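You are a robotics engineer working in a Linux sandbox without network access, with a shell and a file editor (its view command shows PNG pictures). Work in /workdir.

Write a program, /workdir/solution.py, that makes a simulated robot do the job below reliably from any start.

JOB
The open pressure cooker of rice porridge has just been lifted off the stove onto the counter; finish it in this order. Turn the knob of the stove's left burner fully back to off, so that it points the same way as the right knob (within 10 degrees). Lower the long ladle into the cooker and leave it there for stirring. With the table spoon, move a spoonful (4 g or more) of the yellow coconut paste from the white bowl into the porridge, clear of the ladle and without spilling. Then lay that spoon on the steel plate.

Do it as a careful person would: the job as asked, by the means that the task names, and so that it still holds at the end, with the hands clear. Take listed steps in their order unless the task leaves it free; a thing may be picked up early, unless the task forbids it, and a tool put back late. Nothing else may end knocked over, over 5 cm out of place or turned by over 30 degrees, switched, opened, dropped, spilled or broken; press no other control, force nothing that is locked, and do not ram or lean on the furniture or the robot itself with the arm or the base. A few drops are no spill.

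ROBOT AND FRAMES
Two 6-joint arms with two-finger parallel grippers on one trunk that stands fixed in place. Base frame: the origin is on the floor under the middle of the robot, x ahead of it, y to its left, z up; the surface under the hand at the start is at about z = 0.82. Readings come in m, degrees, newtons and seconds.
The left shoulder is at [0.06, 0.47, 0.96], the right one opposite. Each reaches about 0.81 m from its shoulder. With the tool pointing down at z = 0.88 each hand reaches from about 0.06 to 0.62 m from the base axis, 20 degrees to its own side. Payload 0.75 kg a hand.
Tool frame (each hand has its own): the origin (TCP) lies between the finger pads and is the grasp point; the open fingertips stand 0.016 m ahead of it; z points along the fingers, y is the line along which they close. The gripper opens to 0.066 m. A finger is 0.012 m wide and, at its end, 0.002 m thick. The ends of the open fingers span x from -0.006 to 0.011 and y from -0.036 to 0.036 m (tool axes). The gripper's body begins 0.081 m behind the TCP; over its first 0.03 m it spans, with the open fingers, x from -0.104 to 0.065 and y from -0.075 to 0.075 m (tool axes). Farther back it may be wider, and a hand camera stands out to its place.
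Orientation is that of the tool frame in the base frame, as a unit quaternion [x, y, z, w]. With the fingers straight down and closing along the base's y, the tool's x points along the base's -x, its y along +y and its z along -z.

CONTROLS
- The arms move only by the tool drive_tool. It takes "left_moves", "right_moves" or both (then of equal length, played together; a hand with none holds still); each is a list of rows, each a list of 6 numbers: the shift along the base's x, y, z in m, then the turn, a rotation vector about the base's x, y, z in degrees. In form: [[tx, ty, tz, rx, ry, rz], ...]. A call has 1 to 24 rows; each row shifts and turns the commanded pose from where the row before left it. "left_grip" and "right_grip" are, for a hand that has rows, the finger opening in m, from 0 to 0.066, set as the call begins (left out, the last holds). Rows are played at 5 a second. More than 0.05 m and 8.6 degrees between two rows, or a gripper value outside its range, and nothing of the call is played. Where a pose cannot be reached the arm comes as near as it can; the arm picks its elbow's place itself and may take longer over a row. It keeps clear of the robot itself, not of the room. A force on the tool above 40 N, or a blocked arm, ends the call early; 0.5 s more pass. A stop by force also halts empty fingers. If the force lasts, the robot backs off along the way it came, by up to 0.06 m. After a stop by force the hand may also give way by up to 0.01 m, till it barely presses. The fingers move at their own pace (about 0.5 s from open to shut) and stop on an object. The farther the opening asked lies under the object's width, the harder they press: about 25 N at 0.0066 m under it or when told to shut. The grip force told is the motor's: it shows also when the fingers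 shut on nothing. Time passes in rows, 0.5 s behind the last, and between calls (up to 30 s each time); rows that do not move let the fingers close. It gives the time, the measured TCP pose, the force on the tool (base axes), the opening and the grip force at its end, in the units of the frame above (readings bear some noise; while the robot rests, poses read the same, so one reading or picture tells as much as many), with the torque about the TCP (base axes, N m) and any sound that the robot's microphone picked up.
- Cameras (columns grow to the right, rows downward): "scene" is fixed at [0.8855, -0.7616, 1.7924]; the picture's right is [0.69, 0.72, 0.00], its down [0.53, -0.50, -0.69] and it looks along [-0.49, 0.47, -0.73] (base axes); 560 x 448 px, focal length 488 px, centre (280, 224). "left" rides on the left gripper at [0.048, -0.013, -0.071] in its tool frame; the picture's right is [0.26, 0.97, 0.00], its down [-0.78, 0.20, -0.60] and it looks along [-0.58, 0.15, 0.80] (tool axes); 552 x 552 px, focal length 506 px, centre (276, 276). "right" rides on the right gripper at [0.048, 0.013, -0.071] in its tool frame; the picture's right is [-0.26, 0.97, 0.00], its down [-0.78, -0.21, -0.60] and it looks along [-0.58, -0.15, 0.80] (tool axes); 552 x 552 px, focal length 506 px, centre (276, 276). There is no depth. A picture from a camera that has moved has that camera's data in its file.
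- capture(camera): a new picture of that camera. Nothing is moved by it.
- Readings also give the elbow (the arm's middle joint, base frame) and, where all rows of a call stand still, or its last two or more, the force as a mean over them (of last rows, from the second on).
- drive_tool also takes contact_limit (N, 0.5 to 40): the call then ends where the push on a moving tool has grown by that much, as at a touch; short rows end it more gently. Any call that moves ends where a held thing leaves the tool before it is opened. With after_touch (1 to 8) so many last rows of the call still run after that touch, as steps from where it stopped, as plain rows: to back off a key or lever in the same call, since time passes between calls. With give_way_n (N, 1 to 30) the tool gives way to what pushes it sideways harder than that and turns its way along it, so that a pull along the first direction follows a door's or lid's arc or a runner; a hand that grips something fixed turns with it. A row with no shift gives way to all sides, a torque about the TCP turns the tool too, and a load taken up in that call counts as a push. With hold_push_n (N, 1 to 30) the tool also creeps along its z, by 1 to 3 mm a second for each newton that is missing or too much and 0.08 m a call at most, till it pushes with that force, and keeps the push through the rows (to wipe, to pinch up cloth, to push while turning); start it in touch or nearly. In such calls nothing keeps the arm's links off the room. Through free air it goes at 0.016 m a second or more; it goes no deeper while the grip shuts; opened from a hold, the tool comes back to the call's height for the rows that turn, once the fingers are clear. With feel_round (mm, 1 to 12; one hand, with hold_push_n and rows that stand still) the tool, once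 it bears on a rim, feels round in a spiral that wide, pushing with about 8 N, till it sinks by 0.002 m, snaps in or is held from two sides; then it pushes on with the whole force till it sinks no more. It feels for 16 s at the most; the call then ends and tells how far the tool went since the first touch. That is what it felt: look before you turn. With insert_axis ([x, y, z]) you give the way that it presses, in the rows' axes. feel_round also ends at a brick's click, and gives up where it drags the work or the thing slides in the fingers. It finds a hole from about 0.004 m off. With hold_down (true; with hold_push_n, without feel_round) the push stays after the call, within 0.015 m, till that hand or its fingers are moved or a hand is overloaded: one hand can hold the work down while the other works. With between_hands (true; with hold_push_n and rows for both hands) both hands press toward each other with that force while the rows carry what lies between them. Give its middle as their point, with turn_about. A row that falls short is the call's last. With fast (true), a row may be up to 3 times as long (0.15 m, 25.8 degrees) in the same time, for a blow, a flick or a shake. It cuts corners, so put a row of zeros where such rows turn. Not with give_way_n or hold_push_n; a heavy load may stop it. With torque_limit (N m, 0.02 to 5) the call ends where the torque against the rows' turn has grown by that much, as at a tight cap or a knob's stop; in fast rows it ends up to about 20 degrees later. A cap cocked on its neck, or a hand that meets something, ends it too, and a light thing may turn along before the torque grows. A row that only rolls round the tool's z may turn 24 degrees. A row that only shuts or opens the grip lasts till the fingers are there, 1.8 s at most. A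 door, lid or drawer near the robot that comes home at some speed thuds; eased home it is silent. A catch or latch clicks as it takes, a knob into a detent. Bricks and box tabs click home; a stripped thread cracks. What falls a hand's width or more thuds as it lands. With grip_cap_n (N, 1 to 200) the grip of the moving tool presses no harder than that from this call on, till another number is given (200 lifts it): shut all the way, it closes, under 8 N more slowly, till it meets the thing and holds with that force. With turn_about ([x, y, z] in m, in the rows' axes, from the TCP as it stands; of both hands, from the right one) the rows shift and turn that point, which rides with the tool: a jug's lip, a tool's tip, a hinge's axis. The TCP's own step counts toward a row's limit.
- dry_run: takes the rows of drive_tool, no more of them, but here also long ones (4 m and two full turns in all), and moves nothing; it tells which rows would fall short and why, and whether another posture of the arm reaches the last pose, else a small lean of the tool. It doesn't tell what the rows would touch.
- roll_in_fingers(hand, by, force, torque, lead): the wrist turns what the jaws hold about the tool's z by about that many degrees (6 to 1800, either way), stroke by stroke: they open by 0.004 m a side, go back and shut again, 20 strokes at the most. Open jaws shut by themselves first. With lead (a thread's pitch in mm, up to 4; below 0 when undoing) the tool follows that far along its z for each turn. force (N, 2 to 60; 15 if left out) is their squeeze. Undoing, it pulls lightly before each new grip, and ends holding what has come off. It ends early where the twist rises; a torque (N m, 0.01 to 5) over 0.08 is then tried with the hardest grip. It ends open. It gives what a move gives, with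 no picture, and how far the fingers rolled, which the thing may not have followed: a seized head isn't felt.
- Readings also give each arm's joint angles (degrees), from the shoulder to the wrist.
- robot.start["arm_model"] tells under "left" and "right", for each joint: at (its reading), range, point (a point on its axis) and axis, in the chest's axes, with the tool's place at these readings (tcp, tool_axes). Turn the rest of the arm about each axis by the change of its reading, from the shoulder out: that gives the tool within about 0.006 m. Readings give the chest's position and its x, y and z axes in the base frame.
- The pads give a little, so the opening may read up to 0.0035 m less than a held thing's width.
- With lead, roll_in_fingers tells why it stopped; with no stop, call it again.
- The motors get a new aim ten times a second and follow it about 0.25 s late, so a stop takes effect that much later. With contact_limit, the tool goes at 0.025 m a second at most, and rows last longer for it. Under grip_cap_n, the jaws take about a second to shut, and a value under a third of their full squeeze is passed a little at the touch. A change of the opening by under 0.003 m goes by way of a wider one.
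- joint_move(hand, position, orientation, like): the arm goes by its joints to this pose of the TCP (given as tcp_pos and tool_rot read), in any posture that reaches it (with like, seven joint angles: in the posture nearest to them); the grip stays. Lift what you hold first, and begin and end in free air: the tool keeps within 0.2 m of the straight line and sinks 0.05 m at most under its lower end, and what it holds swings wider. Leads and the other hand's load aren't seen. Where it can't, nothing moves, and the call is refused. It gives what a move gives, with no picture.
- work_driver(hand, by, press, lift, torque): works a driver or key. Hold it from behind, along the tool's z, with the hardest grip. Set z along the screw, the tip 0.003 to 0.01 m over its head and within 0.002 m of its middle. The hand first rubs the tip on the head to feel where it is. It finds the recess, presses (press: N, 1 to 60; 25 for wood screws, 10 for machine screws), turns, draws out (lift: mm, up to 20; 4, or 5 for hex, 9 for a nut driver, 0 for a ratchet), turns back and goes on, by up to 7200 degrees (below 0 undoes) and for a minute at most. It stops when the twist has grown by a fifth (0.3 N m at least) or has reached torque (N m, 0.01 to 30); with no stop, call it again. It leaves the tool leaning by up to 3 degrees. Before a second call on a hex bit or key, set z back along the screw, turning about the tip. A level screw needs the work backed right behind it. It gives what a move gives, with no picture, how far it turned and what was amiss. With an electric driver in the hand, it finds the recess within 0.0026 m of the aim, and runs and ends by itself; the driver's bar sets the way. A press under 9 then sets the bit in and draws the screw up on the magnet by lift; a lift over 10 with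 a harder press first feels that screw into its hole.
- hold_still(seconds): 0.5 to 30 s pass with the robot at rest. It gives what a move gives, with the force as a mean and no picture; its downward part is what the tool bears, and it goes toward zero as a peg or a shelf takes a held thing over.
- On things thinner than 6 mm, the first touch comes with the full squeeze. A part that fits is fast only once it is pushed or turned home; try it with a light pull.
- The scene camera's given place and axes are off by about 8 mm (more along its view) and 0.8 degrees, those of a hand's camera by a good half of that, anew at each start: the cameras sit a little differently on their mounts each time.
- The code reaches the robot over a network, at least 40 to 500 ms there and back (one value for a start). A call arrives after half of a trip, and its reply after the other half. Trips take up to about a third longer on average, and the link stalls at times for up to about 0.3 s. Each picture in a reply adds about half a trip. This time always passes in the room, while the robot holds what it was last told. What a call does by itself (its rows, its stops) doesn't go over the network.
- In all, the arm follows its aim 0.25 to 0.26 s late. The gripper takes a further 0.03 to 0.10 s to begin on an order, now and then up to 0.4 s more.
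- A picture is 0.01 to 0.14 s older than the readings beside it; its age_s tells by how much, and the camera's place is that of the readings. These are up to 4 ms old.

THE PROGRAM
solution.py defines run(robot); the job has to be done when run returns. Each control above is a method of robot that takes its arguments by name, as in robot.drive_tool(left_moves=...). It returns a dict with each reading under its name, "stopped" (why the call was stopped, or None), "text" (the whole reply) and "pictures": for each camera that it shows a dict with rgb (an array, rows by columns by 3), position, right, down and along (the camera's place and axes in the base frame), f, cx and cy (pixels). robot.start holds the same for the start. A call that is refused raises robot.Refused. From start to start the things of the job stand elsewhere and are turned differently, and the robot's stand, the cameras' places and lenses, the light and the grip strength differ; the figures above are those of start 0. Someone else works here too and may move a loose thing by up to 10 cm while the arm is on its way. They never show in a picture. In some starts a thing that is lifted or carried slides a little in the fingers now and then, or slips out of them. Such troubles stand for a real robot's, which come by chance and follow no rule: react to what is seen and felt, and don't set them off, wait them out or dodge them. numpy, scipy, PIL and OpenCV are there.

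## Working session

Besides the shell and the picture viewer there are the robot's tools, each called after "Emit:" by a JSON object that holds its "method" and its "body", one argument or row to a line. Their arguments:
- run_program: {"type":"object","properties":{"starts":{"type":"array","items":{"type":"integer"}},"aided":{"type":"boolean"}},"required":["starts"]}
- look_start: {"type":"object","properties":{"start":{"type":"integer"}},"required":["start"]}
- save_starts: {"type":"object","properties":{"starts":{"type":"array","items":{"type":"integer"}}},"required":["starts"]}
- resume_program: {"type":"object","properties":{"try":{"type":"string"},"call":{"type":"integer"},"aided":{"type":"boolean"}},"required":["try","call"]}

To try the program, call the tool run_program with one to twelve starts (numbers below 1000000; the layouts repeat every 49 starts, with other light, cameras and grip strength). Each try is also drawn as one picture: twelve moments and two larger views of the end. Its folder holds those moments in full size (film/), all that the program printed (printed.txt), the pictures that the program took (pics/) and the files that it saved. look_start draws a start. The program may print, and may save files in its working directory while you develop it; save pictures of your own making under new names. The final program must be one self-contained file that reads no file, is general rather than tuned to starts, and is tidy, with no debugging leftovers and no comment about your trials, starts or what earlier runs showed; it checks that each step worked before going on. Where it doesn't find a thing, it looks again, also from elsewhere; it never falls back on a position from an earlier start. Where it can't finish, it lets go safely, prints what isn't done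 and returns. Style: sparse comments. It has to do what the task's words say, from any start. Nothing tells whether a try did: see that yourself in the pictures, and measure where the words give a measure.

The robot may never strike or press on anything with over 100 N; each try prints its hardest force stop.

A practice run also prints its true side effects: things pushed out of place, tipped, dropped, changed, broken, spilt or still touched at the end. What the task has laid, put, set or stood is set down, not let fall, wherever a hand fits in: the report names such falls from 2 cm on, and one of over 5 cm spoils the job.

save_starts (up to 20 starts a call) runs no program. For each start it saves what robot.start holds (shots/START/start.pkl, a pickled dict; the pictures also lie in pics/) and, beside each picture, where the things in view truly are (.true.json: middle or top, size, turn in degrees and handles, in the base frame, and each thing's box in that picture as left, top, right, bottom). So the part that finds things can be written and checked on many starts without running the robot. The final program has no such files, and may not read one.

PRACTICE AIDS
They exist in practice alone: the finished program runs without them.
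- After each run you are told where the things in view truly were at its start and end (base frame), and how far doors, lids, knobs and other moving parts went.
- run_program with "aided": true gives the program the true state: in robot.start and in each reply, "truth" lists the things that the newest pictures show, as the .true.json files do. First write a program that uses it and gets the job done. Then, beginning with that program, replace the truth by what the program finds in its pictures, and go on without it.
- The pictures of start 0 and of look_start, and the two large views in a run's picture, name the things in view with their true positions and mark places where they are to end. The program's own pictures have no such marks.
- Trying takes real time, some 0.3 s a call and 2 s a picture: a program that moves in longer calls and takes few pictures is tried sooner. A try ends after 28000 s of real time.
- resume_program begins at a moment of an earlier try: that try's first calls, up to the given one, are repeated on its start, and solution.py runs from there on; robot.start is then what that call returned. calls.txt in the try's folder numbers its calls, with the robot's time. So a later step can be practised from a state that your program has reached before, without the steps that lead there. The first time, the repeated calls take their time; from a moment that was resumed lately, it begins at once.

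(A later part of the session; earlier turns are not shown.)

Emit:
{"method": "run_program", "body": {
  "starts": [1,4,66,31,98,115,88,29,37,20],
  "aided": true
}}

```text
start 1: the program ran to its end; ended at 19 s after 10 calls; force stops 1, the hardest at 40 N; side effects: none; picture: runs/044_start1/film.png
truly, at the start (base frame, m): left burner knob middle [0.666, 0.02, 0.873], turned to 90.0 degrees (shut 0.0, open 180.0); ladle middle [0.301, -0.163, 0.825], turned 88.0 degrees; pressure cooker middle [0.476, -0.243, 0.89], turned 5.0 degrees; spoon middle [0.292, 0.101, 0.829], turned 155.0 degrees; white bowl of coconut paste middle [0.488, 0.166, 0.85], turned 96.0 degrees; steel plate top [0.386, 0.447, 0.821], turned -92.0 degrees
truly, at the end (base frame, m): left burner knob middle [0.667, 0.018, 0.873], turned to 0.1 degrees (shut 0.0, open 180.0); ladle middle [0.301, -0.163, 0.825], turned 88.0 degrees; pressure cooker middle [0.476, -0.243, 0.89], turned 5.0 degrees; spoon middle [0.292, 0.101, 0.829], turned 155.0 degrees; white bowl of coconut paste middle [0.488, 0.166, 0.85], turned 96.0 degrees; steel plate top [0.386, 0.447, 0.821], turned -92.0 degrees; lighter button middle [0.718, -0.134, 0.916], slid to -0.0 (shut 0.0, open 0.014); left burner head middle [0.845, 0.049, 0.914], turned -90.0 degrees; left pan support middle [0.845, 0.049, 0.919], turned -90.0 degrees; gas lighter middle [0.806, -0.14, 0.915], turned -94.0 degrees; gas stove middle [0.826, -0.148, 0.867], turned -90.0 degrees; right burner knob middle [0.668, -0.293, 0.873], turned to 0.0 degrees (shut 0.0, open 180.0); steel plate middle [0.386, 0.447, 0.83], turned -92.0 degrees
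truly, parts that move: left burner knob turns from 0 (shut) to 180 (open) degrees: 90 at the start, 0.1 to 90 on the way, 0.1 at the end; lighter button slides from 0 (shut) to 14 (open) mm: -0 at the start, -0 to -0 on the way, -0 at the end; right burner knob turns from 0 (shut) to 180 (open) degrees: 0 at the start, 0 to 0 on the way, 0 at the end
 !! #5 ['stopped in row 18 (left hand): at 40 N (the reading']
[0.1] 18.4 [(-24, 29, -20)]

start 4: the program ran to its end; ended at 29 s after 17 calls; force stops 0; side effects: none; picture: runs/044_start4/film.png
truly, at the start (base frame, m): left burner knob middle [0.666, 0.02, 0.873], turned to 90.0 degrees (shut 0.0, open 180.0); ladle middle [0.298, -0.397, 0.825], turned -89.0 degrees; pressure cooker middle [0.507, -0.201, 0.89], turned 7.0 degrees; spoon middle [0.31, 0.113, 0.829], turned -125.0 degrees; white bowl of coconut paste middle [0.469, 0.092, 0.85], turned 5.0 degrees; steel plate top [0.352, 0.372, 0.821], turned 156.0 degrees; steel plate middle [0.352, 0.372, 0.83], turned 156.0 degrees
truly, at the end (base frame, m): left burner knob middle [0.666, 0.02, 0.873], turned to -0.0 degrees (shut 0.0, open 180.0); ladle middle [0.298, -0.397, 0.825], turned -89.0 degrees; pressure cooker middle [0.506, -0.203, 0.89], turned 6.0 degrees; spoon middle [0.31, 0.113, 0.829], turned -125.0 degrees; white bowl of coconut paste middle [0.469, 0.092, 0.85], turned 5.0 degrees; steel plate top [0.352, 0.372, 0.821], turned 156.0 degrees; lighter button middle [0.717, -0.133, 0.916], slid to -0.0 (shut 0.0, open 0.014); left burner head middle [0.844, 0.05, 0.914], turned -90.0 degrees; left pan support middle [0.844, 0.05, 0.919], turned -90.0 degrees; pressure weight middle [0.735, 0.265,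 0.837], turned -90.0 degrees; gas lighter middle [0.805, -0.139, 0.915], turned -94.0 degrees; gas stove middle [0.824, -0.147, 0.867], turned -90.0 degrees; right burner knob middle [0.666, -0.291, 0.873], turned to 0.0 degrees (shut 0.0, open 180.0); steel plate middle [0.352, 0.372, 0.83], turned 156.0 degrees
truly, parts that move: left burner knob turns from 0 (shut) to 180 (open) degrees: 90 at the start, -0 to 90 on the way, -0 at the end; lighter button slides from 0 (shut) to 14 (open) mm: -0 at the start, -0 to -0 on the way, -0 at the end; right burner knob turns from 0 (shut) to 180 (open) degrees: 0 at the start, 0 to 0 on the way, 0 at the end
[56.0, 49.7, 30.1, -0.0] 28.7 [(-32, 35, 0), (-32, 35, 0)]

start 66: the program ran to its end; ended at 18 s after 10 calls; force stops 1, the hardest at 40 N; side effects: none; picture: runs/044_start66/film.png
truly, at the start (base frame, m): left burner knob middle [0.666, -0.03, 0.873], turned to 90.0 degrees (shut 0.0, open 180.0); ladle middle [0.298, -0.447, 0.825], turned -89.0 degrees; pressure cooker middle [0.432, -0.227, 0.89], turned 0.0 degrees; spoon middle [0.312, 0.061, 0.829], turned 22.0 degrees; white bowl of coconut paste middle [0.496, 0.071, 0.85], turned -10.0 degrees; steel plate top [0.378, 0.302, 0.821], turned -11.0 degrees; steel plate middle [0.378, 0.302, 0.83], turned -11.0 degrees
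truly, at the end (base frame, m): left burner knob middle [0.666, -0.031, 0.873], turned to 0.0 degrees (shut 0.0, open 180.0); ladle middle [0.298, -0.447, 0.825], turned -89.0 degrees; pressure cooker middle [0.432, -0.227, 0.89], turned 0.0 degrees; spoon middle [0.312, 0.061, 0.829], turned 22.0 degrees; white bowl of coconut paste middle [0.496, 0.071, 0.85], turned -10.0 degrees; steel plate top [0.378, 0.302, 0.821], turned -11.0 degrees; lighter button middle [0.717, -0.183, 0.916], slid to -0.0 (shut 0.0, open 0.014); left burner head middle [0.845, -0.001, 0.914], turned -90.0 degrees; left pan support middle [0.844, -0.001, 0.919], turned -90.0 degrees; gas lighter middle [0.806, -0.189, 0.915], turned -94.0 degrees; gas stove middle [0.825, -0.197, 0.867], turned -90.0 degrees; steel plate middle [0.378, 0.302, 0.83], turned -11.0 degrees; right burner knob middle [0.667, -0.342, 0.873], turned to 0.0 degrees (shut 0.0, open 180.0)
truly, parts that move: left burner knob turns from 0 (shut) to 180 (open) degrees: 90 at the start, 0 to 90 on the way, 0 at the end; lighter button slides from 0 (shut) to 14 (open) mm: -0 at the start, -0 to -0 on the way, -0 at the end; right burner knob turns from 0 (shut) to 180 (open) degrees: 0 at the start, 0 to 0 on the way, 0 at the end
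 !! #5 ['stopped in row 24 (left hand): at 40 N (the reading']
[0.0] 17.5 [(-44, 23, -45)]

start 31: the program ran to its end; ended at 58 s after 31 calls; force stops 5, the hardest at 40 N; side effects: the machine was left at fault (leak stove); picture: runs/044_start31/film.png
truly, at the start (base frame, m): left burner knob middle [0.666, 0.02, 0.873], turned to 90.0 degrees (shut 0.0, open 180.0); ladle middle [0.29, -0.165, 0.825], turned 98.0 degrees; pressure cooker middle [0.503, -0.3, 0.89], turned 12.0 degrees; spoon middle [0.32, 0.11, 0.829], turned -60.0 degrees; white bowl of coconut paste middle [0.499, 0.059, 0.85], turned -134.0 degrees; steel plate top [0.366, 0.364, 0.821], turned -63.0 degrees; steel plate middle [0.366, 0.364, 0.83], turned -63.0 degrees
truly, at the end (base frame, m): left burner knob middle [0.67, 0.017, 0.873], turned to -0.0 degrees (shut 0.0, open 180.0); ladle middle [0.29, -0.165, 0.825], turned 98.0 degrees; pressure cooker middle [0.503, -0.3, 0.89], turned 12.0 degrees; spoon middle [0.32, 0.11, 0.829], turned -60.0 degrees; white bowl of coconut paste middle [0.499, 0.059, 0.85], turned -134.0 degrees; steel plate top [0.366, 0.364, 0.821], turned -63.0 degrees; pressure weight middle [0.735, 0.265, 0.837], turned -90.0 degrees; left burner head middle [0.847, 0.048, 0.914], turned -90.0 degrees; left pan support middle [0.847, 0.048, 0.919], turned -90.0 degrees; lighter button middle [0.721, -0.134, 0.916], slid to -0.0 (shut 0.0, open 0.014); gas lighter middle [0.809, -0.14, 0.915], turned -94.0 degrees; steel plate middle [0.366, 0.364, 0.83], turned -63.0 degrees; gas stove middle [0.829, -0.148, 0.867], turned -90.0 degrees; steel bowl middle [0.585, 0.51, 0.845], turned -90.0 degrees; right burner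 knob middle [0.671, -0.294, 0.873], turned to 0.0 degrees (shut 0.0, open 180.0)
truly, parts that move: left burner knob turns from 0 (shut) to 180 (open) degrees: 90 at the start, -0 to 90 on the way, -0 at the end; lighter button slides from 0 (shut) to 14 (open) mm: -0 at the start, -0 to -0 on the way, -0 at the end; right burner knob turns from 0 (shut) to 180 (open) degrees: 0 at the start, 0 to 0 on the way, 0 at the end
 !! #5 ['stopped in row 17 (left hand): at 40 N (the reading']
 !! #9 ['stopped in row 18 (left hand): at 40 N (the reading']
 !! #13 ['stopped in row 18 (left hand): at 40 N (the reading']
 !! #18 ['stopped in row 19 (left hand): at 40 N (the reading']
 !! #26 ['stopped in row 9 (left hand): at 40 N (the readings']
[66.1, 68.6, 58.7, 63.0, 32.1, -0.0] 58.3 [(-56, 29, 0), (-56, 29, 0)]

start 98: the program ran to its end; ended at 16 s after 8 calls; force stops 0; side effects: none; picture: runs/044_start98/film.png
truly, at the start (base frame, m): left burner knob middle [0.666, -0.03, 0.873], turned to 90.0 degrees (shut 0.0, open 180.0); ladle middle [0.322, -0.579, 0.825], turned -87.0 degrees; pressure cooker middle [0.506, -0.277, 0.89], turned 6.0 degrees; spoon middle [0.281, 0.014, 0.829], turned -73.0 degrees; white bowl of coconut paste middle [0.492, 0.043, 0.85], turned 138.0 degrees; steel plate top [0.358, 0.412, 0.821], turned 6.0 degrees; steel plate middle [0.358, 0.412, 0.83], turned 6.0 degrees; steel bowl middle [0.585, 0.46, 0.845], turned -90.0 degrees; steel bowl middle [0.58, 0.605, 0.845], turned -90.0 degrees
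truly, at the end (base frame, m): left burner knob middle [0.666, -0.03, 0.873], turned to 0.0 degrees (shut 0.0, open 180.0); ladle middle [0.322, -0.579, 0.825], turned -87.0 degrees; pressure cooker middle [0.506, -0.277, 0.89], turned 6.0 degrees; spoon middle [0.281, 0.014, 0.829], turned -73.0 degrees; white bowl of coconut paste middle [0.49, 0.046, 0.85], turned 132.0 degrees; lighter button middle [0.716, -0.182, 0.916], slid to -0.0 (shut 0.0, open 0.014); left burner head middle [0.844, 0.0, 0.914], turned -90.0 degrees; left pan support middle [0.844, 0.0, 0.919], turned -90.0 degrees; pressure weight middle [0.735, 0.215, 0.837], turned -90.0 degrees; gas lighter middle [0.805, -0.189, 0.915], turned -94.0 degrees; gas stove middle [0.824, -0.197, 0.867], turned -90.0 degrees; right burner knob middle [0.666, -0.341, 0.873], turned to 0.0 degrees (shut 0.0, open 180.0)
truly, parts that move: left burner knob turns from 0 (shut) to 180 (open) degrees: 90 at the start, 0 to 90 on the way, 0 at the end; lighter button slides from 0 (shut) to 14 (open) mm: -0 at the start, -0 to -0 on the way, -0 at the end; right burner knob turns from 0 (shut) to 180 (open) degrees: 0 at the start, 0 to 0 on the way, 0 at the end
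[0.0] 15.6 [(-28, 26, -20)]

start 115: the program ran to its end; ended at 4 s after 2 calls; force stops 0; side effects: none; picture: runs/044_start115/film.png
truly, at the start (base frame, m): left burner knob middle [0.666, -0.03, 0.873], turned to 90.0 degrees (shut 0.0, open 180.0); ladle middle [0.298, -0.447, 0.825], turned -89.0 degrees; pressure cooker middle [0.432, -0.227, 0.89], turned 0.0 degrees; spoon middle [0.312, 0.061, 0.829], turned 22.0 degrees; white bowl of coconut paste middle [0.496, 0.071, 0.85], turned -10.0 degrees; steel plate top [0.378, 0.302, 0.821], turned -11.0 degrees; steel plate middle [0.378, 0.302, 0.83], turned -11.0 degrees; steel bowl middle [0.585, 0.46, 0.845], turned -90.0 degrees; steel bowl middle [0.58, 0.605, 0.845], turned -90.0 degrees
truly, at the end (base frame, m): left burner knob middle [0.666, -0.03, 0.873], turned to 90.0 degrees (shut 0.0, open 180.0); ladle middle [0.298, -0.447, 0.825], turned -89.0 degrees; pressure cooker middle [0.432, -0.227, 0.89], turned 0.0 degrees; spoon middle [0.312, 0.061, 0.829], turned 22.0 degrees; white bowl of coconut paste middle [0.496, 0.071, 0.85], turned -10.0 degrees; steel plate top [0.378, 0.302, 0.821], turned -11.0 degrees; pressure weight middle [0.735, 0.215, 0.837], turned -90.0 degrees; steel plate middle [0.378, 0.302, 0.83], turned -11.0 degrees; lighter button middle [0.716, -0.182, 0.916], slid to -0.0 (shut 0.0, open 0.014); left burner head middle [0.844, 0.0, 0.914], turned -90.0 degrees; left pan support middle [0.844, 0.0, 0.919], turned -90.0 degrees; gas lighter middle [0.805, -0.189, 0.915], turned -94.0 degrees; steel bowl middle [0.585, 0.46, 0.845], turned -90.0 degrees; gas stove middle [0.824, -0.197, 0.867], turned -90.0 degrees
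truly, parts that move: left burner knob turns from 0 (shut) to 180 (open) degrees: 90 at the start, 90 to 90 on the way, 90 at the end; lighter button slides from 0 (shut) to 14 (open) mm: -0 at the start, -0 to -0 on the way, -0 at the end
TROUBLE the knob is out of reach
[] 4.1 []

start 88: the program ran to its end; ended at 15 s after 8 calls; force stops 0; side effects: none; picture: runs/044_start88/film.png
truly, at the start (base frame, m): left burner knob middle [0.666, -0.03, 0.873], turned to 90.0 degrees (shut 0.0, open 180.0); ladle middle [0.298, -0.447, 0.825], turned -89.0 degrees; pressure cooker middle [0.492, -0.289, 0.89], turned -5.0 degrees; spoon middle [0.296, 0.077, 0.829], turned 112.0 degrees; white bowl of coconut paste middle [0.472, 0.042, 0.85], turned -56.0 degrees; steel plate top [0.309, 0.315, 0.821], turned 84.0 degrees; steel plate middle [0.309, 0.315, 0.83], turned 84.0 degrees; steel bowl middle [0.585, 0.46, 0.845], turned -90.0 degrees; steel bowl middle [0.58, 0.605, 0.845], turned -90.0 degrees
truly, at the end (base frame, m): left burner knob middle [0.666, -0.03, 0.873], turned to 0.9 degrees (shut 0.0, open 180.0); ladle middle [0.298, -0.447, 0.825], turned -89.0 degrees; pressure cooker middle [0.492, -0.289, 0.89], turned -5.0 degrees; spoon middle [0.296, 0.077, 0.829], turned 112.0 degrees; white bowl of coconut paste middle [0.472, 0.042, 0.85], turned -56.0 degrees; steel plate top [0.309, 0.315, 0.821], turned 84.0 degrees; pressure weight middle [0.735, 0.215, 0.837], turned -90.0 degrees; lighter button middle [0.716, -0.182, 0.916], slid to -0.0 (shut 0.0, open 0.014); left burner head middle [0.844, 0.0, 0.914], turned -90.0 degrees; left pan support middle [0.844, 0.0, 0.919], turned -90.0 degrees; gas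 lighter middle [0.805, -0.189, 0.915], turned -94.0 degrees; gas stove middle [0.824, -0.197, 0.867], turned -90.0 degrees; right burner knob middle [0.666, -0.341, 0.873], turned to 0.0 degrees (shut 0.0, open 180.0); steel plate middle [0.309, 0.315, 0.83], turned 84.0 degrees; steel bowl middle [0.585, 0.46, 0.845], turned -90.0 degrees
truly, parts that move: left burner knob turns from 0 (shut) to 180 (open) degrees: 90 at the start, 0.9 to 90 on the way, 0.9 at the end; lighter button slides from 0 (shut) to 14 (open) mm: -0 at the start, -0 to -0 on the way, -0 at the end; right burner knob turns from 0 (shut) to 180 (open) degrees: 0 at the start, 0 to 0 on the way, 0 at the end
[0.9] 14.9 [(-52, 14, -20)]

start 29: the program ran to its end; ended at 14 s after 8 calls; force stops 0; side effects: none; picture: runs/044_start29/film.png
truly, at the start (base frame, m): left burner knob middle [0.666, 0.02, 0.873], turned to 90.0 degrees (shut 0.0, open 180.0); ladle middle [0.249, -0.388, 0.825], turned -89.0 degrees; pressure cooker middle [0.432, -0.177, 0.89], turned 0.0 degrees; spoon middle [0.32, 0.11, 0.829], turned -60.0 degrees; white bowl of coconut paste middle [0.491, 0.109, 0.85], turned 73.0 degrees; steel plate top [0.32, 0.325, 0.821], turned 89.0 degrees; steel tumbler middle [0.56, 0.78, 0.866], turned -90.0 degrees; steel bowl middle [0.58, 0.655, 0.845], turned -90.0 degrees
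truly, at the end (base frame, m): left burner knob middle [0.666, 0.02, 0.873], turned to -0.0 degrees (shut 0.0, open 180.0); ladle middle [0.249, -0.388, 0.825], turned -89.0 degrees; pressure cooker middle [0.432, -0.177, 0.89], turned 0.0 degrees; spoon middle [0.32, 0.11, 0.829], turned -60.0 degrees; white bowl of coconut paste middle [0.491, 0.109, 0.85], turned 73.0 degrees; steel plate top [0.32, 0.325, 0.821], turned 89.0 degrees; lighter button middle [0.717, -0.132, 0.916], slid to -0.0 (shut 0.0, open 0.014); left burner head middle [0.844, 0.05, 0.914], turned -90.0 degrees; left pan support middle [0.844, 0.05, 0.919], turned -90.0 degrees; pressure weight middle [0.735, 0.265, 0.837], turned -90.0 degrees; gas lighter middle [0.805, -0.139, 0.915], turned -94.0 degrees; gas stove middle [0.824, -0.147, 0.867], turned -90.0 degrees; right burner knob middle [0.666, -0.291, 0.873], turned to 0.0 degrees (shut 0.0, open 180.0); steel plate middle [0.32, 0.325, 0.83], turned 89.0 degrees
truly, parts that move: left burner knob turns from 0 (shut) to 180 (open) degrees: 90 at the start, -0 to 90 on the way, -0 at the end; lighter button slides from 0 (shut) to 14 (open) mm: -0 at the start, -0 to -0 on the way, -0 at the end; right burner knob turns from 0 (shut) to 180 (open) degrees: 0 at the start, 0 to 0 on the way, 0 at the end
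[-0.0] 14.4 [(-28, 35, -20)]

start 37: the program ran to its end; ended at 15 s after 8 calls; force stops 0; side effects: none; picture: runs/044_start37/film.png
truly, at the start (base frame, m): left burner knob middle [0.666, 0.02, 0.873], turned to 90.0 degrees (shut 0.0, open 180.0); ladle middle [0.298, -0.397, 0.825], turned -89.0 degrees; pressure cooker middle [0.432, -0.177, 0.89], turned 0.0 degrees; spoon middle [0.32, 0.11, 0.829], turned -60.0 degrees; white bowl of coconut paste middle [0.499, 0.114, 0.85], turned -66.0 degrees; steel plate top [0.385, 0.339, 0.821], turned 92.0 degrees; steel plate middle [0.385, 0.339, 0.83], turned 92.0 degrees
truly, at the end (base frame, m): left burner knob middle [0.666, 0.02, 0.873], turned to -0.0 degrees (shut 0.0, open 180.0); ladle middle [0.298, -0.397, 0.825], turned -89.0 degrees; pressure cooker middle [0.432, -0.177, 0.89], turned 0.0 degrees; spoon middle [0.32, 0.11, 0.829], turned -60.0 degrees; white bowl of coconut paste middle [0.499, 0.114, 0.85], turned -66.0 degrees; steel plate top [0.385, 0.339, 0.821], turned 92.0 degrees; lighter button middle [0.716, -0.132, 0.916], slid to -0.0 (shut 0.0, open 0.014); left burner head middle [0.844, 0.05, 0.914], turned -90.0 degrees; left pan support middle [0.844, 0.05, 0.919], turned -90.0 degrees; gas lighter middle [0.805, -0.139, 0.915], turned -94.0 degrees; gas stove middle [0.824, -0.147, 0.867], turned -90.0 degrees; steel plate middle [0.385, 0.339, 0.83], turned 92.0 degrees; right burner knob middle [0.666, -0.291, 0.873], turned to 0.0 degrees (shut 0.0, open 180.0)
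truly, parts that move: left burner knob turns from 0 (shut) to 180 (open) degrees: 90 at the start, -0 to 90 on the way, -0 at the end; lighter button slides from 0 (shut) to 14 (open) mm: -0 at the start, -0 to -0 on the way, -0 at the end; right burner knob turns from 0 (shut) to 180 (open) degrees: 0 at the start, 0 to 0 on the way, 0 at the end
[-0.0] 14.8 [(-32, 32, -20)]

start 20: the program ran to its end; ended at 15 s after 8 calls; force stops 0; side effects: none; picture: runs/044_start20/film.png
truly, at the start (base frame, m): left burner knob middle [0.666, 0.02, 0.873], turned to 90.0 degrees (shut 0.0, open 180.0); ladle middle [0.298, -0.397, 0.825], turned -89.0 degrees; pressure cooker middle [0.493, -0.219, 0.89], turned 5.0 degrees; spoon middle [0.267, 0.124, 0.829], turned -101.0 degrees; white bowl of coconut paste middle [0.488, 0.129, 0.85], turned -14.0 degrees; steel plate top [0.376, 0.38, 0.821], turned 165.0 degrees; steel plate middle [0.376, 0.38, 0.83], turned 165.0 degrees
truly, at the end (base frame, m): left burner knob middle [0.666, 0.02, 0.873], turned to -0.0 degrees (shut 0.0, open 180.0); ladle middle [0.298, -0.397, 0.825], turned -89.0 degrees; pressure cooker middle [0.493, -0.219, 0.89], turned 5.0 degrees; spoon middle [0.267, 0.124, 0.829], turned -101.0 degrees; white bowl of coconut paste middle [0.488, 0.129, 0.85], turned -14.0 degrees; steel plate top [0.376, 0.38, 0.821], turned 165.0 degrees; lighter button middle [0.716, -0.132, 0.916], slid to -0.0 (shut 0.0, open 0.014); left burner head middle [0.844, 0.05, 0.914], turned -90.0 degrees; left pan support middle [0.844, 0.05, 0.919], turned -90.0 degrees; gas lighter middle [0.805, -0.139, 0.915], turned -94.0 degrees; gas stove middle [0.824, -0.147,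 0.867], turned -90.0 degrees; right burner knob middle [0.666, -0.291, 0.873], turned to 0.0 degrees (shut 0.0, open 180.0); steel plate middle [0.376, 0.38, 0.83], turned 165.0 degrees
truly, parts that move: left burner knob turns from 0 (shut) to 180 (open) degrees: 90 at the start, -0 to 90 on the way, -0 at the end; lighter button slides from 0 (shut) to 14 (open) mm: -0 at the start, -0 to -0 on the way, -0 at the end; right burner knob turns from 0 (shut) to 180 (open) degrees: 0 at the start, 0 to 0 on the way, 0 at the end
[-0.0] 14.7 [(-24, 32, -20)]
```

```bash
cd /workdir; wc -l src/*.py; cat src/1_kin.py
```

```text
  160 src/1_kin.py
  274 src/2_see.py
   95 src/3_knob.py
  367 src/5_arm.py
  124 src/6_job.py
  137 src/7_pick.py
  126 src/8_steps.py
 1283 total
"""Turn the left burner off, put the ladle in the cooker, add a spoonful of paste, lay the spoon on the plate."""
import itertools

import cv2
import numpy as np
from scipy.ndimage import map_coordinates
from scipy.optimize import least_squares
from scipy.spatial.transform import Rotation

COUNTER = 0.82
UP = np.array([0.0, 0.0, 1.0])
MM, DEG = 1e-3, np.pi / 180
OPEN = 0.066


class Trouble(Exception):
    """A step cannot be finished."""


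class Slipped(Trouble):
    """A utensil has left the fingers."""


# ---------------------------------------------------------------- geometry

def rx(a):
    c, s = np.cos(a), np.sin(a)
    return np.array([[1, 0, 0], [0, c, -s], [0, s, c]])


def ry(a):
    c, s = np.cos(a), np.sin(a)
    return np.array([[c, 0, s], [0, 1, 0], [-s, 0, c]])


def rz(a):
    c, s = np.cos(a), np.sin(a)
    return np.array([[c, -s, 0], [s, c, 0], [0, 0, 1]])


def turn(w):
    return Rotation.from_rotvec(w).as_matrix()


def rotvec(R):
    return Rotation.from_matrix(R).as_rotvec()


def norm(v):
    return np.linalg.norm(v, axis=-1)


class Pose:
    def __init__(self, p=(0, 0, 0), R=np.eye(3)):
        self.p, self.R = np.array(p, float), R

    def __matmul__(self, other):
        if isinstance(other, Pose):
            return Pose(self.p + self.R @ other.p, self.R @ other.R)
        return self.p + np.asarray(other) @ self.R.T

    def __add__(self, shift):
        return Pose(self.p + shift, self.R)

    def __sub__(self, shift):
        return Pose(self.p - shift, self.R)

    @property
    def inverse(self):
        return Pose(-self.R.T @ self.p, self.R.T)

    @property
    def heading(self):
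        return bearing(self.R[:, 0])

    @property
    def roll(self):
        return np.arctan2(self.R[2, 1], self.R[2, 2]) / DEG

    def nudged(self, x):
        return Pose(self.p + x[:3], turn(x[3:]) @ self.R)

    def to(self, other):
        return np.r_[other.p - self.p, rotvec(other.R @ self.R.T)]


def lying(p, heading, dip=0.0, roll=0.0):
    """Pose of a thing whose x runs along the heading, dipped below level and rolled about itself."""
    return Pose(p, rz(heading * DEG) @ ry(dip * DEG) @ rx(roll * DEG))


def bearing(v):
    return np.arctan2(v[1], v[0]) / DEG


def toward(heading):
    return rz(heading * DEG)[:, 0]


def pointing(heading, dip, roll=0.0):
    """Tool axes with the fingers along the heading, dipped below level, and the camera underneath."""
    return rz(heading * DEG) @ ry((90 + dip) * DEG) @ rz(roll * DEG)


# ---------------------------------------------------------------- arm kinematics

UPPER, UPPER_SKEW, FORE, HAND = 0.3059, 11.23 * DEG, 0.30, 0.1998
LIMITS = np.array([[-170, 170], [-100, 69.5], [25, 160], [-170, 170], [6, 123], [-173, 173]]) * DEG
SHOULDER = {'left': np.array([0.06, 0.47, 0.96]), 'right': np.array([0.06, -0.47, 0.96])}
SIGN = {'left': np.array([-1, 1, 1, -1, 1, -1]), 'right': np.ones(6)}
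MOUNT = {'left': Pose([0.048, -0.0127, -0.071], turn(np.array([-31.19, -23.97, 72.45]) * DEG)),
         'right': Pose([0.048, 0.0127, -0.071], turn(np.array([-25.67, -33.40, 100.81]) * DEG))}
TIP = np.array([0.003, 0.0, 0.016])


def chain(side, q):
    """Tool pose, and a point on each joint's axis and that axis."""
    waist = rz(q[0])
    elbow = SHOULDER[side] + waist @ ry(q[1] + UPPER_SKEW)[:, 2] * UPPER
    fore = waist @ ry(q[1] + q[2]) @ rz(q[3])
    wrist = elbow + fore[:, 2] * FORE
    R = fore @ ry(q[4]) @ rz(q[5])
    points = np.array([SHOULDER[side], SHOULDER[side], elbow, wrist, wrist, wrist])
    axes = np.array([UP, waist[:, 1], waist[:, 1], fore[:, 2], fore[:, 1], R[:, 2]])
    return Pose(wrist + R[:, 2] * HAND, R), points, axes


def forward(side, q):
    return chain(side, q)[0]


def solve_joints(side, tool):
    """Joint angles for a tool pose, or None where it is out of range."""
    w = tool.p - tool.R[:, 2] * HAND - SHOULDER[side]
    c = (w @ w - UPPER ** 2 - FORE ** 2) / (2 * UPPER * FORE)
    if abs(c) > 1:
        return None
    bend = np.arccos(c)
    waist = np.arctan2(w[1], w[0])
    shoulder = np.arccos(w[2] / norm(w)) - np.arctan2(FORE * np.sin(bend), UPPER + FORE * c) - UPPER_SKEW
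    M = (rz(waist) @ ry(shoulder + bend + UPPER_SKEW)).T @ tool.R
    q = np.array([waist, shoulder, bend + UPPER_SKEW, np.arctan2(M[1, 2], M[0, 2]),
                  np.arccos(np.clip(M[2, 2], -1, 1)), np.arctan2(M[2, 1], -M[2, 0])])
    return q if (q > LIMITS[:, 0]).all() and (q < LIMITS[:, 1]).all() else None


def shoulder_load(side, q):
    tool, points, _ = chain(side, q)
    out = (np.array([points[2], points[3], tool.p]) - SHOULDER[side]) @ [np.cos(q[0]), np.sin(q[0]), 0]
    return out @ [8.3, 8.8, 4.4]


def trailing(side, q, sliding):
    """How far the soft joints stay behind their command, by gravity and by friction."""
    load = shoulder_load(side, q)
    sag = np.array([0, -0.17 * load, -0.4, 0, -0.25, 0])
    friction = np.array([0.14, 0.28 + 0.105 * abs(load), 0.52, 0.06, 0.15, 0.06])
    return (sag + friction * sliding) * DEG
```

```bash
cd /workdir; cat src/5_arm.py
```

```text
# ---------------------------------------------------------------- clearance

def hand_points(side, gap):
    """Points on the gripper, in the tool frame, each with a radius."""
    grid = itertools.product
    rail = [(x, y, z, 0) for x, y, z in grid((-33, 30), range(-76, 77, 19), (-78, -100))]
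    camera = [(65, MOUNT[side].p[1] / MM + y, z, 0) for y, z in grid((-12, 12), (-70, -93))]
    housing = [(x, y, z, 0) for x, y, z in grid((-115, -75), (-25, 25), (-95, -135))]
    fingers = [(x, y * (gap / MM / 2 + 28), -50, 0) for x, y in grid((-30, 28), (-1, 1))]
    wrist = [(0, 0, z, 32) for z in range(-120, -201, -20)]
    return np.array(rail + camera + housing + fingers + wrist) * MM


def balls(name, pose):
    """Spheres that stand for a utensil at a pose."""
    along, _, height = PROFILE[name].T
    x = np.linspace(along[0], along[-1], 14)
    points, radii = np.c_[x, 0 * x, np.interp(x, along, height)], np.full(14, 0.003)
    if name == 'ladle':
        points, radii = np.vstack([points, CUP]), np.r_[radii, CUP_RADIUS]
    return np.c_[pose @ points, radii]


def ease(q):
    """Degrees by which a posture stays off the joints' ends and off a straight elbow or wrist."""
    if q is None:
        return -90
    return min(*((q - LIMITS[:, 0]) / DEG - [0, 0, 15, 0, 4, 0]), *((LIMITS[:, 1] - q) / DEG))


def beyond(sideways, above):
    return np.where((sideways > 0) & (above > 0), np.hypot(sideways, above), np.maximum(sideways, above))


def room_left(points, places):
    """Distance of each point from the robot's base and from the things at these places."""
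    xy, z = points[:, :2], points[:, 2]
    gaps = [beyond(xy[:, 0] - 0.17, z - 0.835)]
    gaps += [beyond(norm(xy - shoulder[:2]) - 0.065, z - 0.99) for shoulder in SHOULDER.values()]
    for name, place in places.items():
        if name == 'knob':
            gaps += [beyond(place[0] - xy[:, 0], z - 0.905), beyond(place[0] + 0.03 - xy[:, 0], z - 0.94)]
        elif name == 'cooker':
            out = norm(xy - place[:2])
            gaps += [beyond(out - 0.095, z - 0.962), beyond(out - 0.108, np.abs(z - 0.954) - 0.008)]
            along = np.clip(place[1] - xy[:, 1], -0.105, 0.225)
            width = 0.022 + 0.2 * np.abs(along)
            gaps.append(beyond(norm(xy - place[:2] + along[:, None] * [0, 1]) - width, np.abs(z - 0.94) - 0.025))
        elif name in RIM_RADIUS:
            gaps.append(beyond(norm(xy - place[:2]) - RIM_RADIUS[name], z - HEIGHT[name]))
    return np.min(gaps, 0)


# ---------------------------------------------------------------- one arm with its camera

LANDMARKS = list(HEIGHT)


class Arm:
    """Poses here are true ones: the readings are put right by a Kalman filter fed with sightings of landmarks."""

    def __init__(self, robot, side):
        self.robot, self.side = robot, side
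        # Joint offsets, shoulder flex per N m, camera turn about the fingertips, then x and y of each landmark.
        self.state = np.zeros(10 + 2 * len(LANDMARKS))
        self.doubt = np.diag(np.r_[np.array([0.6, 0.7, 0.7, 1.6, 1.6, 3.5, 0.08, 0.35, 0.35, 0.35]) * DEG,
                                   np.ones(2 * len(LANDMARKS))] ** 2)
        self.sliding, self.trust = np.zeros(6), 0.8
        self.places, self.obstacles, self.held, self.in_hand = {}, np.zeros((0, 4)), None, None
        self.read(robot.start)
        self.command = self.holding()
        self.mount = find_mount(robot.start['pictures'][side], side, self.gap)

    def read(self, reply):
        self.reading = np.delete(reply[self.side + '_joint angles'], 2) * DEG * SIGN[self.side]
        self.gap = reply[self.side + '_finger_gap']

    def error(self, q):
        return self.state[:6] + np.eye(6)[1] * self.state[6] * (shoulder_load(self.side, q) - 5)

    @property
    def joints(self):
        return self.reading + self.error(self.reading)

    @property
    def tool(self):
        return forward(self.side, self.joints)

    # ---- seeing

    def aim_view(self, view):
        view.pose = self.tool @ Pose(TIP, turn(self.state[7:10])) @ Pose(-TIP) @ self.mount
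        return view

    def look(self, picture=None):
        view = self.aim_view(View(picture or self.robot.capture(camera=self.side)['pictures'][self.side]))
        view.hide_fingers(self.tool, self.gap)
        return view

    def look_past(self):
        """A view without the utensil in hand."""
        view = self.look()
        if self.held:
            points = self.tool @ self.in_hand @ SHAPES[self.held].points
            view.hide(cv2.convexHull(np.int32(view.project(points[(view.pose.inverse @ points)[:, 2] > 0.01])))[:, 0], 8)
        return view

    def effect(self, point):
        """How the pose of a thing seen at this point follows the filter's state."""
        tool, points, axes = chain(self.side, self.joints)
        points = np.vstack([points, points[1], [tool @ TIP] * 3])
        axes = np.vstack([axes, axes[1] * (shoulder_load(self.side, self.reading) - 5), tool.R.T])
        return np.pad(np.hstack([np.cross(axes, point - points), axes]).T, ((0, 0), (0, 2 * len(LANDMARKS))))

    def sighting_doubt(self, point):
        H = self.effect(point)
        return H @ self.doubt @ H.T + np.diag(spread([25, 25, 4], 0.7) ** 2)

    def learn(self, name, pose):
        k = slice(10 + 2 * LANDMARKS.index(name), 12 + 2 * LANDMARKS.index(name))
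        H = self.effect(pose.p)
        play = H[:, :6] * np.array([0.1, 0.15, 0.15, 0.3, 0.3, 0.3]) * DEG
        noise = (np.linalg.inv(pose.information + np.diag(spread(300, 60) ** -2)) + play @ play.T
                 + np.diag(spread(1.2, 0.3) ** 2))
        H[:2, k] = -np.eye(2)
        for moved in (False, True):
            if moved or name not in self.places:
                self.assume(name, pose.p, 0.1)
            miss = pose.to(Pose(np.r_[self.state[k], HEIGHT[name]]))
            weight = np.linalg.inv(H @ self.doubt @ H.T + noise)
            if miss @ weight @ miss < 22:
                gain = self.doubt @ H.T @ weight
                self.state += gain @ miss
                self.doubt -= gain @ H @ self.doubt
                break
        for i, other in enumerate(LANDMARKS):
            if other in self.places:
                self.places[other] = np.r_[self.state[10 + 2 * i:12 + 2 * i], HEIGHT[other]]

    def assume(self, name, place, doubt):
        k = slice(10 + 2 * LANDMARKS.index(name), 12 + 2 * LANDMARKS.index(name))
        self.state[k], self.doubt[k], self.doubt[:, k] = place[:2], 0, 0
        self.doubt[k, k] = np.eye(2) * doubt ** 2
        self.places[name] = np.r_[place[:2], HEIGHT[name]]

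    def survey(self, view, *names):
        """Find landmarks in a fresh view and learn from them; gives those found, as they lie before the hand."""
        found = {}
        for name in names:
            doubt = self.sighting_doubt(self.places.get(name, view.pose @ [0, 0, 0.4]))
            if name == 'knob':
                pose = find_dial(view, doubt, self.places.get(name))
            else:
                pose = find_rim(view, name, doubt)
            if pose:
                found[name] = pose, view.pose.inverse @ pose
                self.learn(name, pose)
                self.aim_view(view)
        for pose, seen in found.values():
            pose.p, pose.R = view.pose @ seen.p, view.pose.R @ seen.R
        return {name: pose for name, (pose, _) in found.items()}

    # ---- planning

    def body(self, q, gap, load=True):
        tool, points, _ = chain(self.side, q)
        hand = hand_points(self.side, gap)
        if self.held and load:
            hand = np.vstack([hand, balls(self.held, self.in_hand)])
        fore = np.c_[np.linspace(points[2], points[3], 7), np.full(7, 0.035)]
        return np.vstack([np.c_[tool @ hand[:, :3], hand[:, 3]], fore])

    def clearance(self, q, gap=OPEN, tips=True, but=None):
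        """Least distance of the arm and its load from the room and the other arm, but for the vessel worked in."""
        if q is None:
            return -1.0
        gap = self.gap if self.held else gap
        body = self.body(q, gap, load=but is None)
        above = (body[:, 2] - body[:, 3]).min() - COUNTER
        if tips:
            ends = forward(self.side, q) @ [TIP + [0, gap / 2, 0], TIP - [0, gap / 2, 0]]
            body = np.vstack([body, np.c_[ends, [0.005] * 2]])
        room = room_left(body[:, :3], {name: place for name, place in self.places.items() if name != but})
        apart = norm(body[:, None, :3] - self.obstacles[:, :3]) - self.obstacles[:, 3]
        return min(above, (np.minimum(room, apart.min(1, initial=1)) - body[:, 3]).min())

    def rate(self, way, **options):
        """Merit of a run of tool poses: 0 where it is well clear and easy on the joints, -inf where it will not do."""
        path = [self.solve(tool) for tool in way]
        easy = min(map(ease, path))
        clear = min(self.clearance(q, **options) for q in path) / MM if easy > 0 else 0
        return min(clear - 14, 0) + min(easy - 7, 0) if clear > 4 else -np.inf

    def best_way(self, ways, **options):
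        """Of (liking, tool poses), the best that can be followed, with its merit."""
        best = (-np.inf, None)
        for liking, way in sorted(ways, key=lambda entry: -entry[0]):
            merit = liking + self.rate(way, **options) if liking > best[0] else -np.inf
            if merit > best[0] and self.lines(way[1:], begin=way[0]) is not None:
                best = merit, way
        return best

    def mind(self, other, extra=np.zeros((0, 4))):
        """Take the other arm, where it stands now, and further spheres as obstacles."""
        self.obstacles = np.vstack([other.body(other.joints, OPEN)[::2] + [0, 0, 0, 0.025], extra,
                                    np.r_[other.tool.p, 0.05]])

    def solve(self, tool):
        return solve_joints(self.side, tool)

    def with_tips_at(self, posture, point):
        """The fingertips at a point with the wrist as in this posture, unless shoulder or elbow run out of range."""
        def miss(q):
            return np.r_[(forward(self.side, q) @ TIP - point) / MM, (q - posture)[3:] / DEG]

        low, high = LIMITS.T + np.array([[0, 0, 9, 0, 0, 0], [0, -1.2, 0, 0, 0, 0]]) * DEG
        return least_squares(miss, np.clip(posture, low + 1e-3, high - 1e-3), bounds=(low, high), xtol=1e-3).x

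    def nearest(self, q, goal):
        """The posture near q that comes closest to a pose just out of range, or None."""
        def miss(q):
            return forward(self.side, q).to(goal) / spread(1, 2)

        found = least_squares(miss, np.clip(q, *(LIMITS + [1e-6, -1e-6]).T), bounds=LIMITS.T, max_nfev=20)
        return found.x if norm(found.fun) < 4 else None

    def lines(self, waypoints, step=0.04, begin=None):
        """Joint angles along straight lines through the waypoints, or None. From a given beginning they are exact."""
        path, here = [self.solve(begin) if begin else self.joints], begin or self.tool
        for there in waypoints:
            x = here.to(there)
            count = int(max(norm(x[:3]) / step, norm(x[3:]) / min(7 * DEG, step * 6))) + 1
            for i in range(count):
                tool = here.nudged(x * (i + 1) / count)
                q = self.solve(tool)
                if q is None or np.abs(q - path[-1]).max() > 0.7:
                    q = None if begin else self.nearest(path[-1], tool)
                    if q is None:
                        return None
                path.append(q)
            here = there
        return path[1:]

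    def sweep(self, a, b):
        """Joint angles evenly between two postures, a row apart."""
        poses = [forward(self.side, q) for q in np.linspace(a, b, 9)]
        steps = np.array([one.to(two) for one, two in zip(poses, poses[1:])])
        rows = np.maximum(norm(steps[:, :3]) / 0.046, norm(steps[:, 3:]) / (8 * DEG))
        rows = np.r_[0, np.cumsum(np.maximum(rows, np.abs(b - a).max() / (8 * 18 * DEG)) + 1e-6)]
        shares = np.interp(np.linspace(0, rows[-1], int(rows[-1]) + 2)[1:], rows, np.linspace(0, 1, 9))
        return [a + (b - a) * share for share in shares]

    def route(self, goal):
        """A path to the goal that keeps as clear as its ends do, by way of higher poses if need be."""
        ends = [self.joints, self.solve(goal)]
        if ends[1] is None:
            return None
        needed = [min(0.025, self.clearance(q) - 0.003) for q in ends]
        for rise, fall in sorted(itertools.product((0, 0.05, 0.1, 0.17, 0.25), repeat=2), key=sum):
            vias = [self.raised(self.tool, rise), self.raised(goal, fall)]
            if any(q is None for q in vias):
                continue
            legs = [self.sweep(ends[0], vias[0]) if rise else [], self.sweep(vias[0] if rise else ends[0], vias[1]),
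                    self.sweep(vias[1], ends[1]) if fall else []]
            path = legs[0] + legs[1] + legs[2]
            if all(self.clearance(q) > min(needed[0] + 0.006 * i, needed[1] + 0.006 * (len(path) - 1 - i), 0.025)
                   and forward(self.side, q).p[2] > min(self.tool.p[2], goal.p[2], 0.95) - 0.01
                   for i, q in enumerate(path)):
                return path
        return None

    def raised(self, tool, rise):
        inward = (SHOULDER[self.side] - tool.p) * [1, 1, 0]
        postures = (self.solve(tool + UP * rise + inward / norm(inward) * rise * k) for k in (0, 0.3, 0.7))
        return next((q for q in postures if q is not None), self.joints if not rise else None)

    # ---- moving

    def holding(self):
        """The command that would hold the arm where it reads."""
        return forward(self.side, self.reading + trailing(self.side, self.reading, self.sliding))

    def play(self, path, grip=None, rest=0, free=True, **options):
        """Drive through joint angles, leading the command by what the joints trail. Gives the reason for a stop."""
        q, rows = self.reading, []
        for true in path:
            wanted = true - self.error(true)
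            self.sliding = np.clip(self.sliding + (wanted - q) / (0.15 * DEG), -1, 1)
            q, before = wanted, self.command
            self.command = forward(self.side, q + trailing(self.side, q, self.sliding))
            row = before.to(self.command) / [1, 1, 1, DEG, DEG, DEG]
            parts = int(max(norm(row[:3]) / 0.0495, norm(row[3:]) / 8.5)) + 1
            rows += [(row / parts).tolist()] * parts
        rows += [[0.0] * 6] * rest
        if grip is not None:
            options[self.side + '_grip'] = grip
        for i in range(0, len(rows), 24):
            self.reply = self.robot.drive_tool(**{self.side + '_moves': rows[i:i + 24]}, **options)
            self.read(self.reply)
            stop = self.reply['stopped'] or next((key for key in self.reply if 'out of reach' in key), None)
            if stop:
                self.sliding, self.trust = np.zeros(6), 0.8
                self.command = self.holding()
            if self.held and grip is None and self.gap < 0.0008:
                name, self.held = self.held, None
                raise Slipped(f'the {name} has slipped from the fingers')
            if stop:
                return stop
        if free and len(path):
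            self.command = self.command.nudged(self.trust * self.command.to(self.holding()))
            self.trust = max(0.3, self.trust * 0.65)
        return None

    def move(self, *waypoints, step=0.04, **options):
        path = self.lines(waypoints, step)
        if path is None:
            raise Trouble(f'the {self.side} arm cannot follow a path')
        return self.play(path, **options)

    def settle(self, goal, within=0.002):
        for _ in range(3):
            if norm(self.tool @ TIP - goal @ TIP) > within:
                self.command = self.command.nudged(0.5 * self.command.to(self.holding()))
                self.move(goal)

    def travel(self, goal, **options):
        for _ in range(3):
            path = self.route(goal)
            if path is None:
                break
            self.play(path, **options)
            if norm(self.tool.p - goal.p) < 0.025 and norm(self.tool.to(goal)[3:]) < 6 * DEG:
                return
        raise Trouble(f'the {self.side} arm finds no clear way')

    def watch(self, spot, distance, dip, heading=None):
        """Take a view of a spot from about this distance and direction."""
        heading = bearing(spot - SHOULDER[self.side]) if heading is None else heading
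        changes = itertools.product((0, 15, -15, 35, -35), (0, -10, 10, -20, -30), (0, 0.06, 0.12, 0.2))
        for swing, tip, back in sorted(changes, key=lambda c: abs(c[0]) / 20 + abs(c[1]) / 10 + c[2] / 0.06):
            sight = lying((0, 0, 0), heading + swing, dip + tip).R[:, 0]
            R = pointing(heading + swing, dip + tip + 36)
            R = turn(np.cross(R @ self.mount.R[:, 2], sight)) @ R
            goal = Pose(spot - sight * (distance + back) - R @ self.mount.p, R)
            q = self.solve(goal)
            if self.clearance(q) > 0.035 and ease(q) > 3 and self.route(goal):
                self.travel(goal, grip=None if self.held else OPEN)
                return self.look_past()
        return None

    def touch(self, goal):
        """Go slowly down through the goal till the counter is met. The joints' friction can feign a touch."""
        for force in (7, 8, 10, 13, 16, 20):
            self.move(goal - UP * 0.008, step=0.004, contact_limit=force, free=False)
            if self.tool.p[2] < goal.p[2] + 0.004:
                break

    def lower(self, goal):
        """Go slowly down a little past the goal, so that what is held comes to bear."""
        self.move(goal - UP * 0.003, step=0.005, free=False)

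    def set_grip(self, gap):
        for _ in range(3):
            if not self.play([], grip=gap, rest=3):
                break
```

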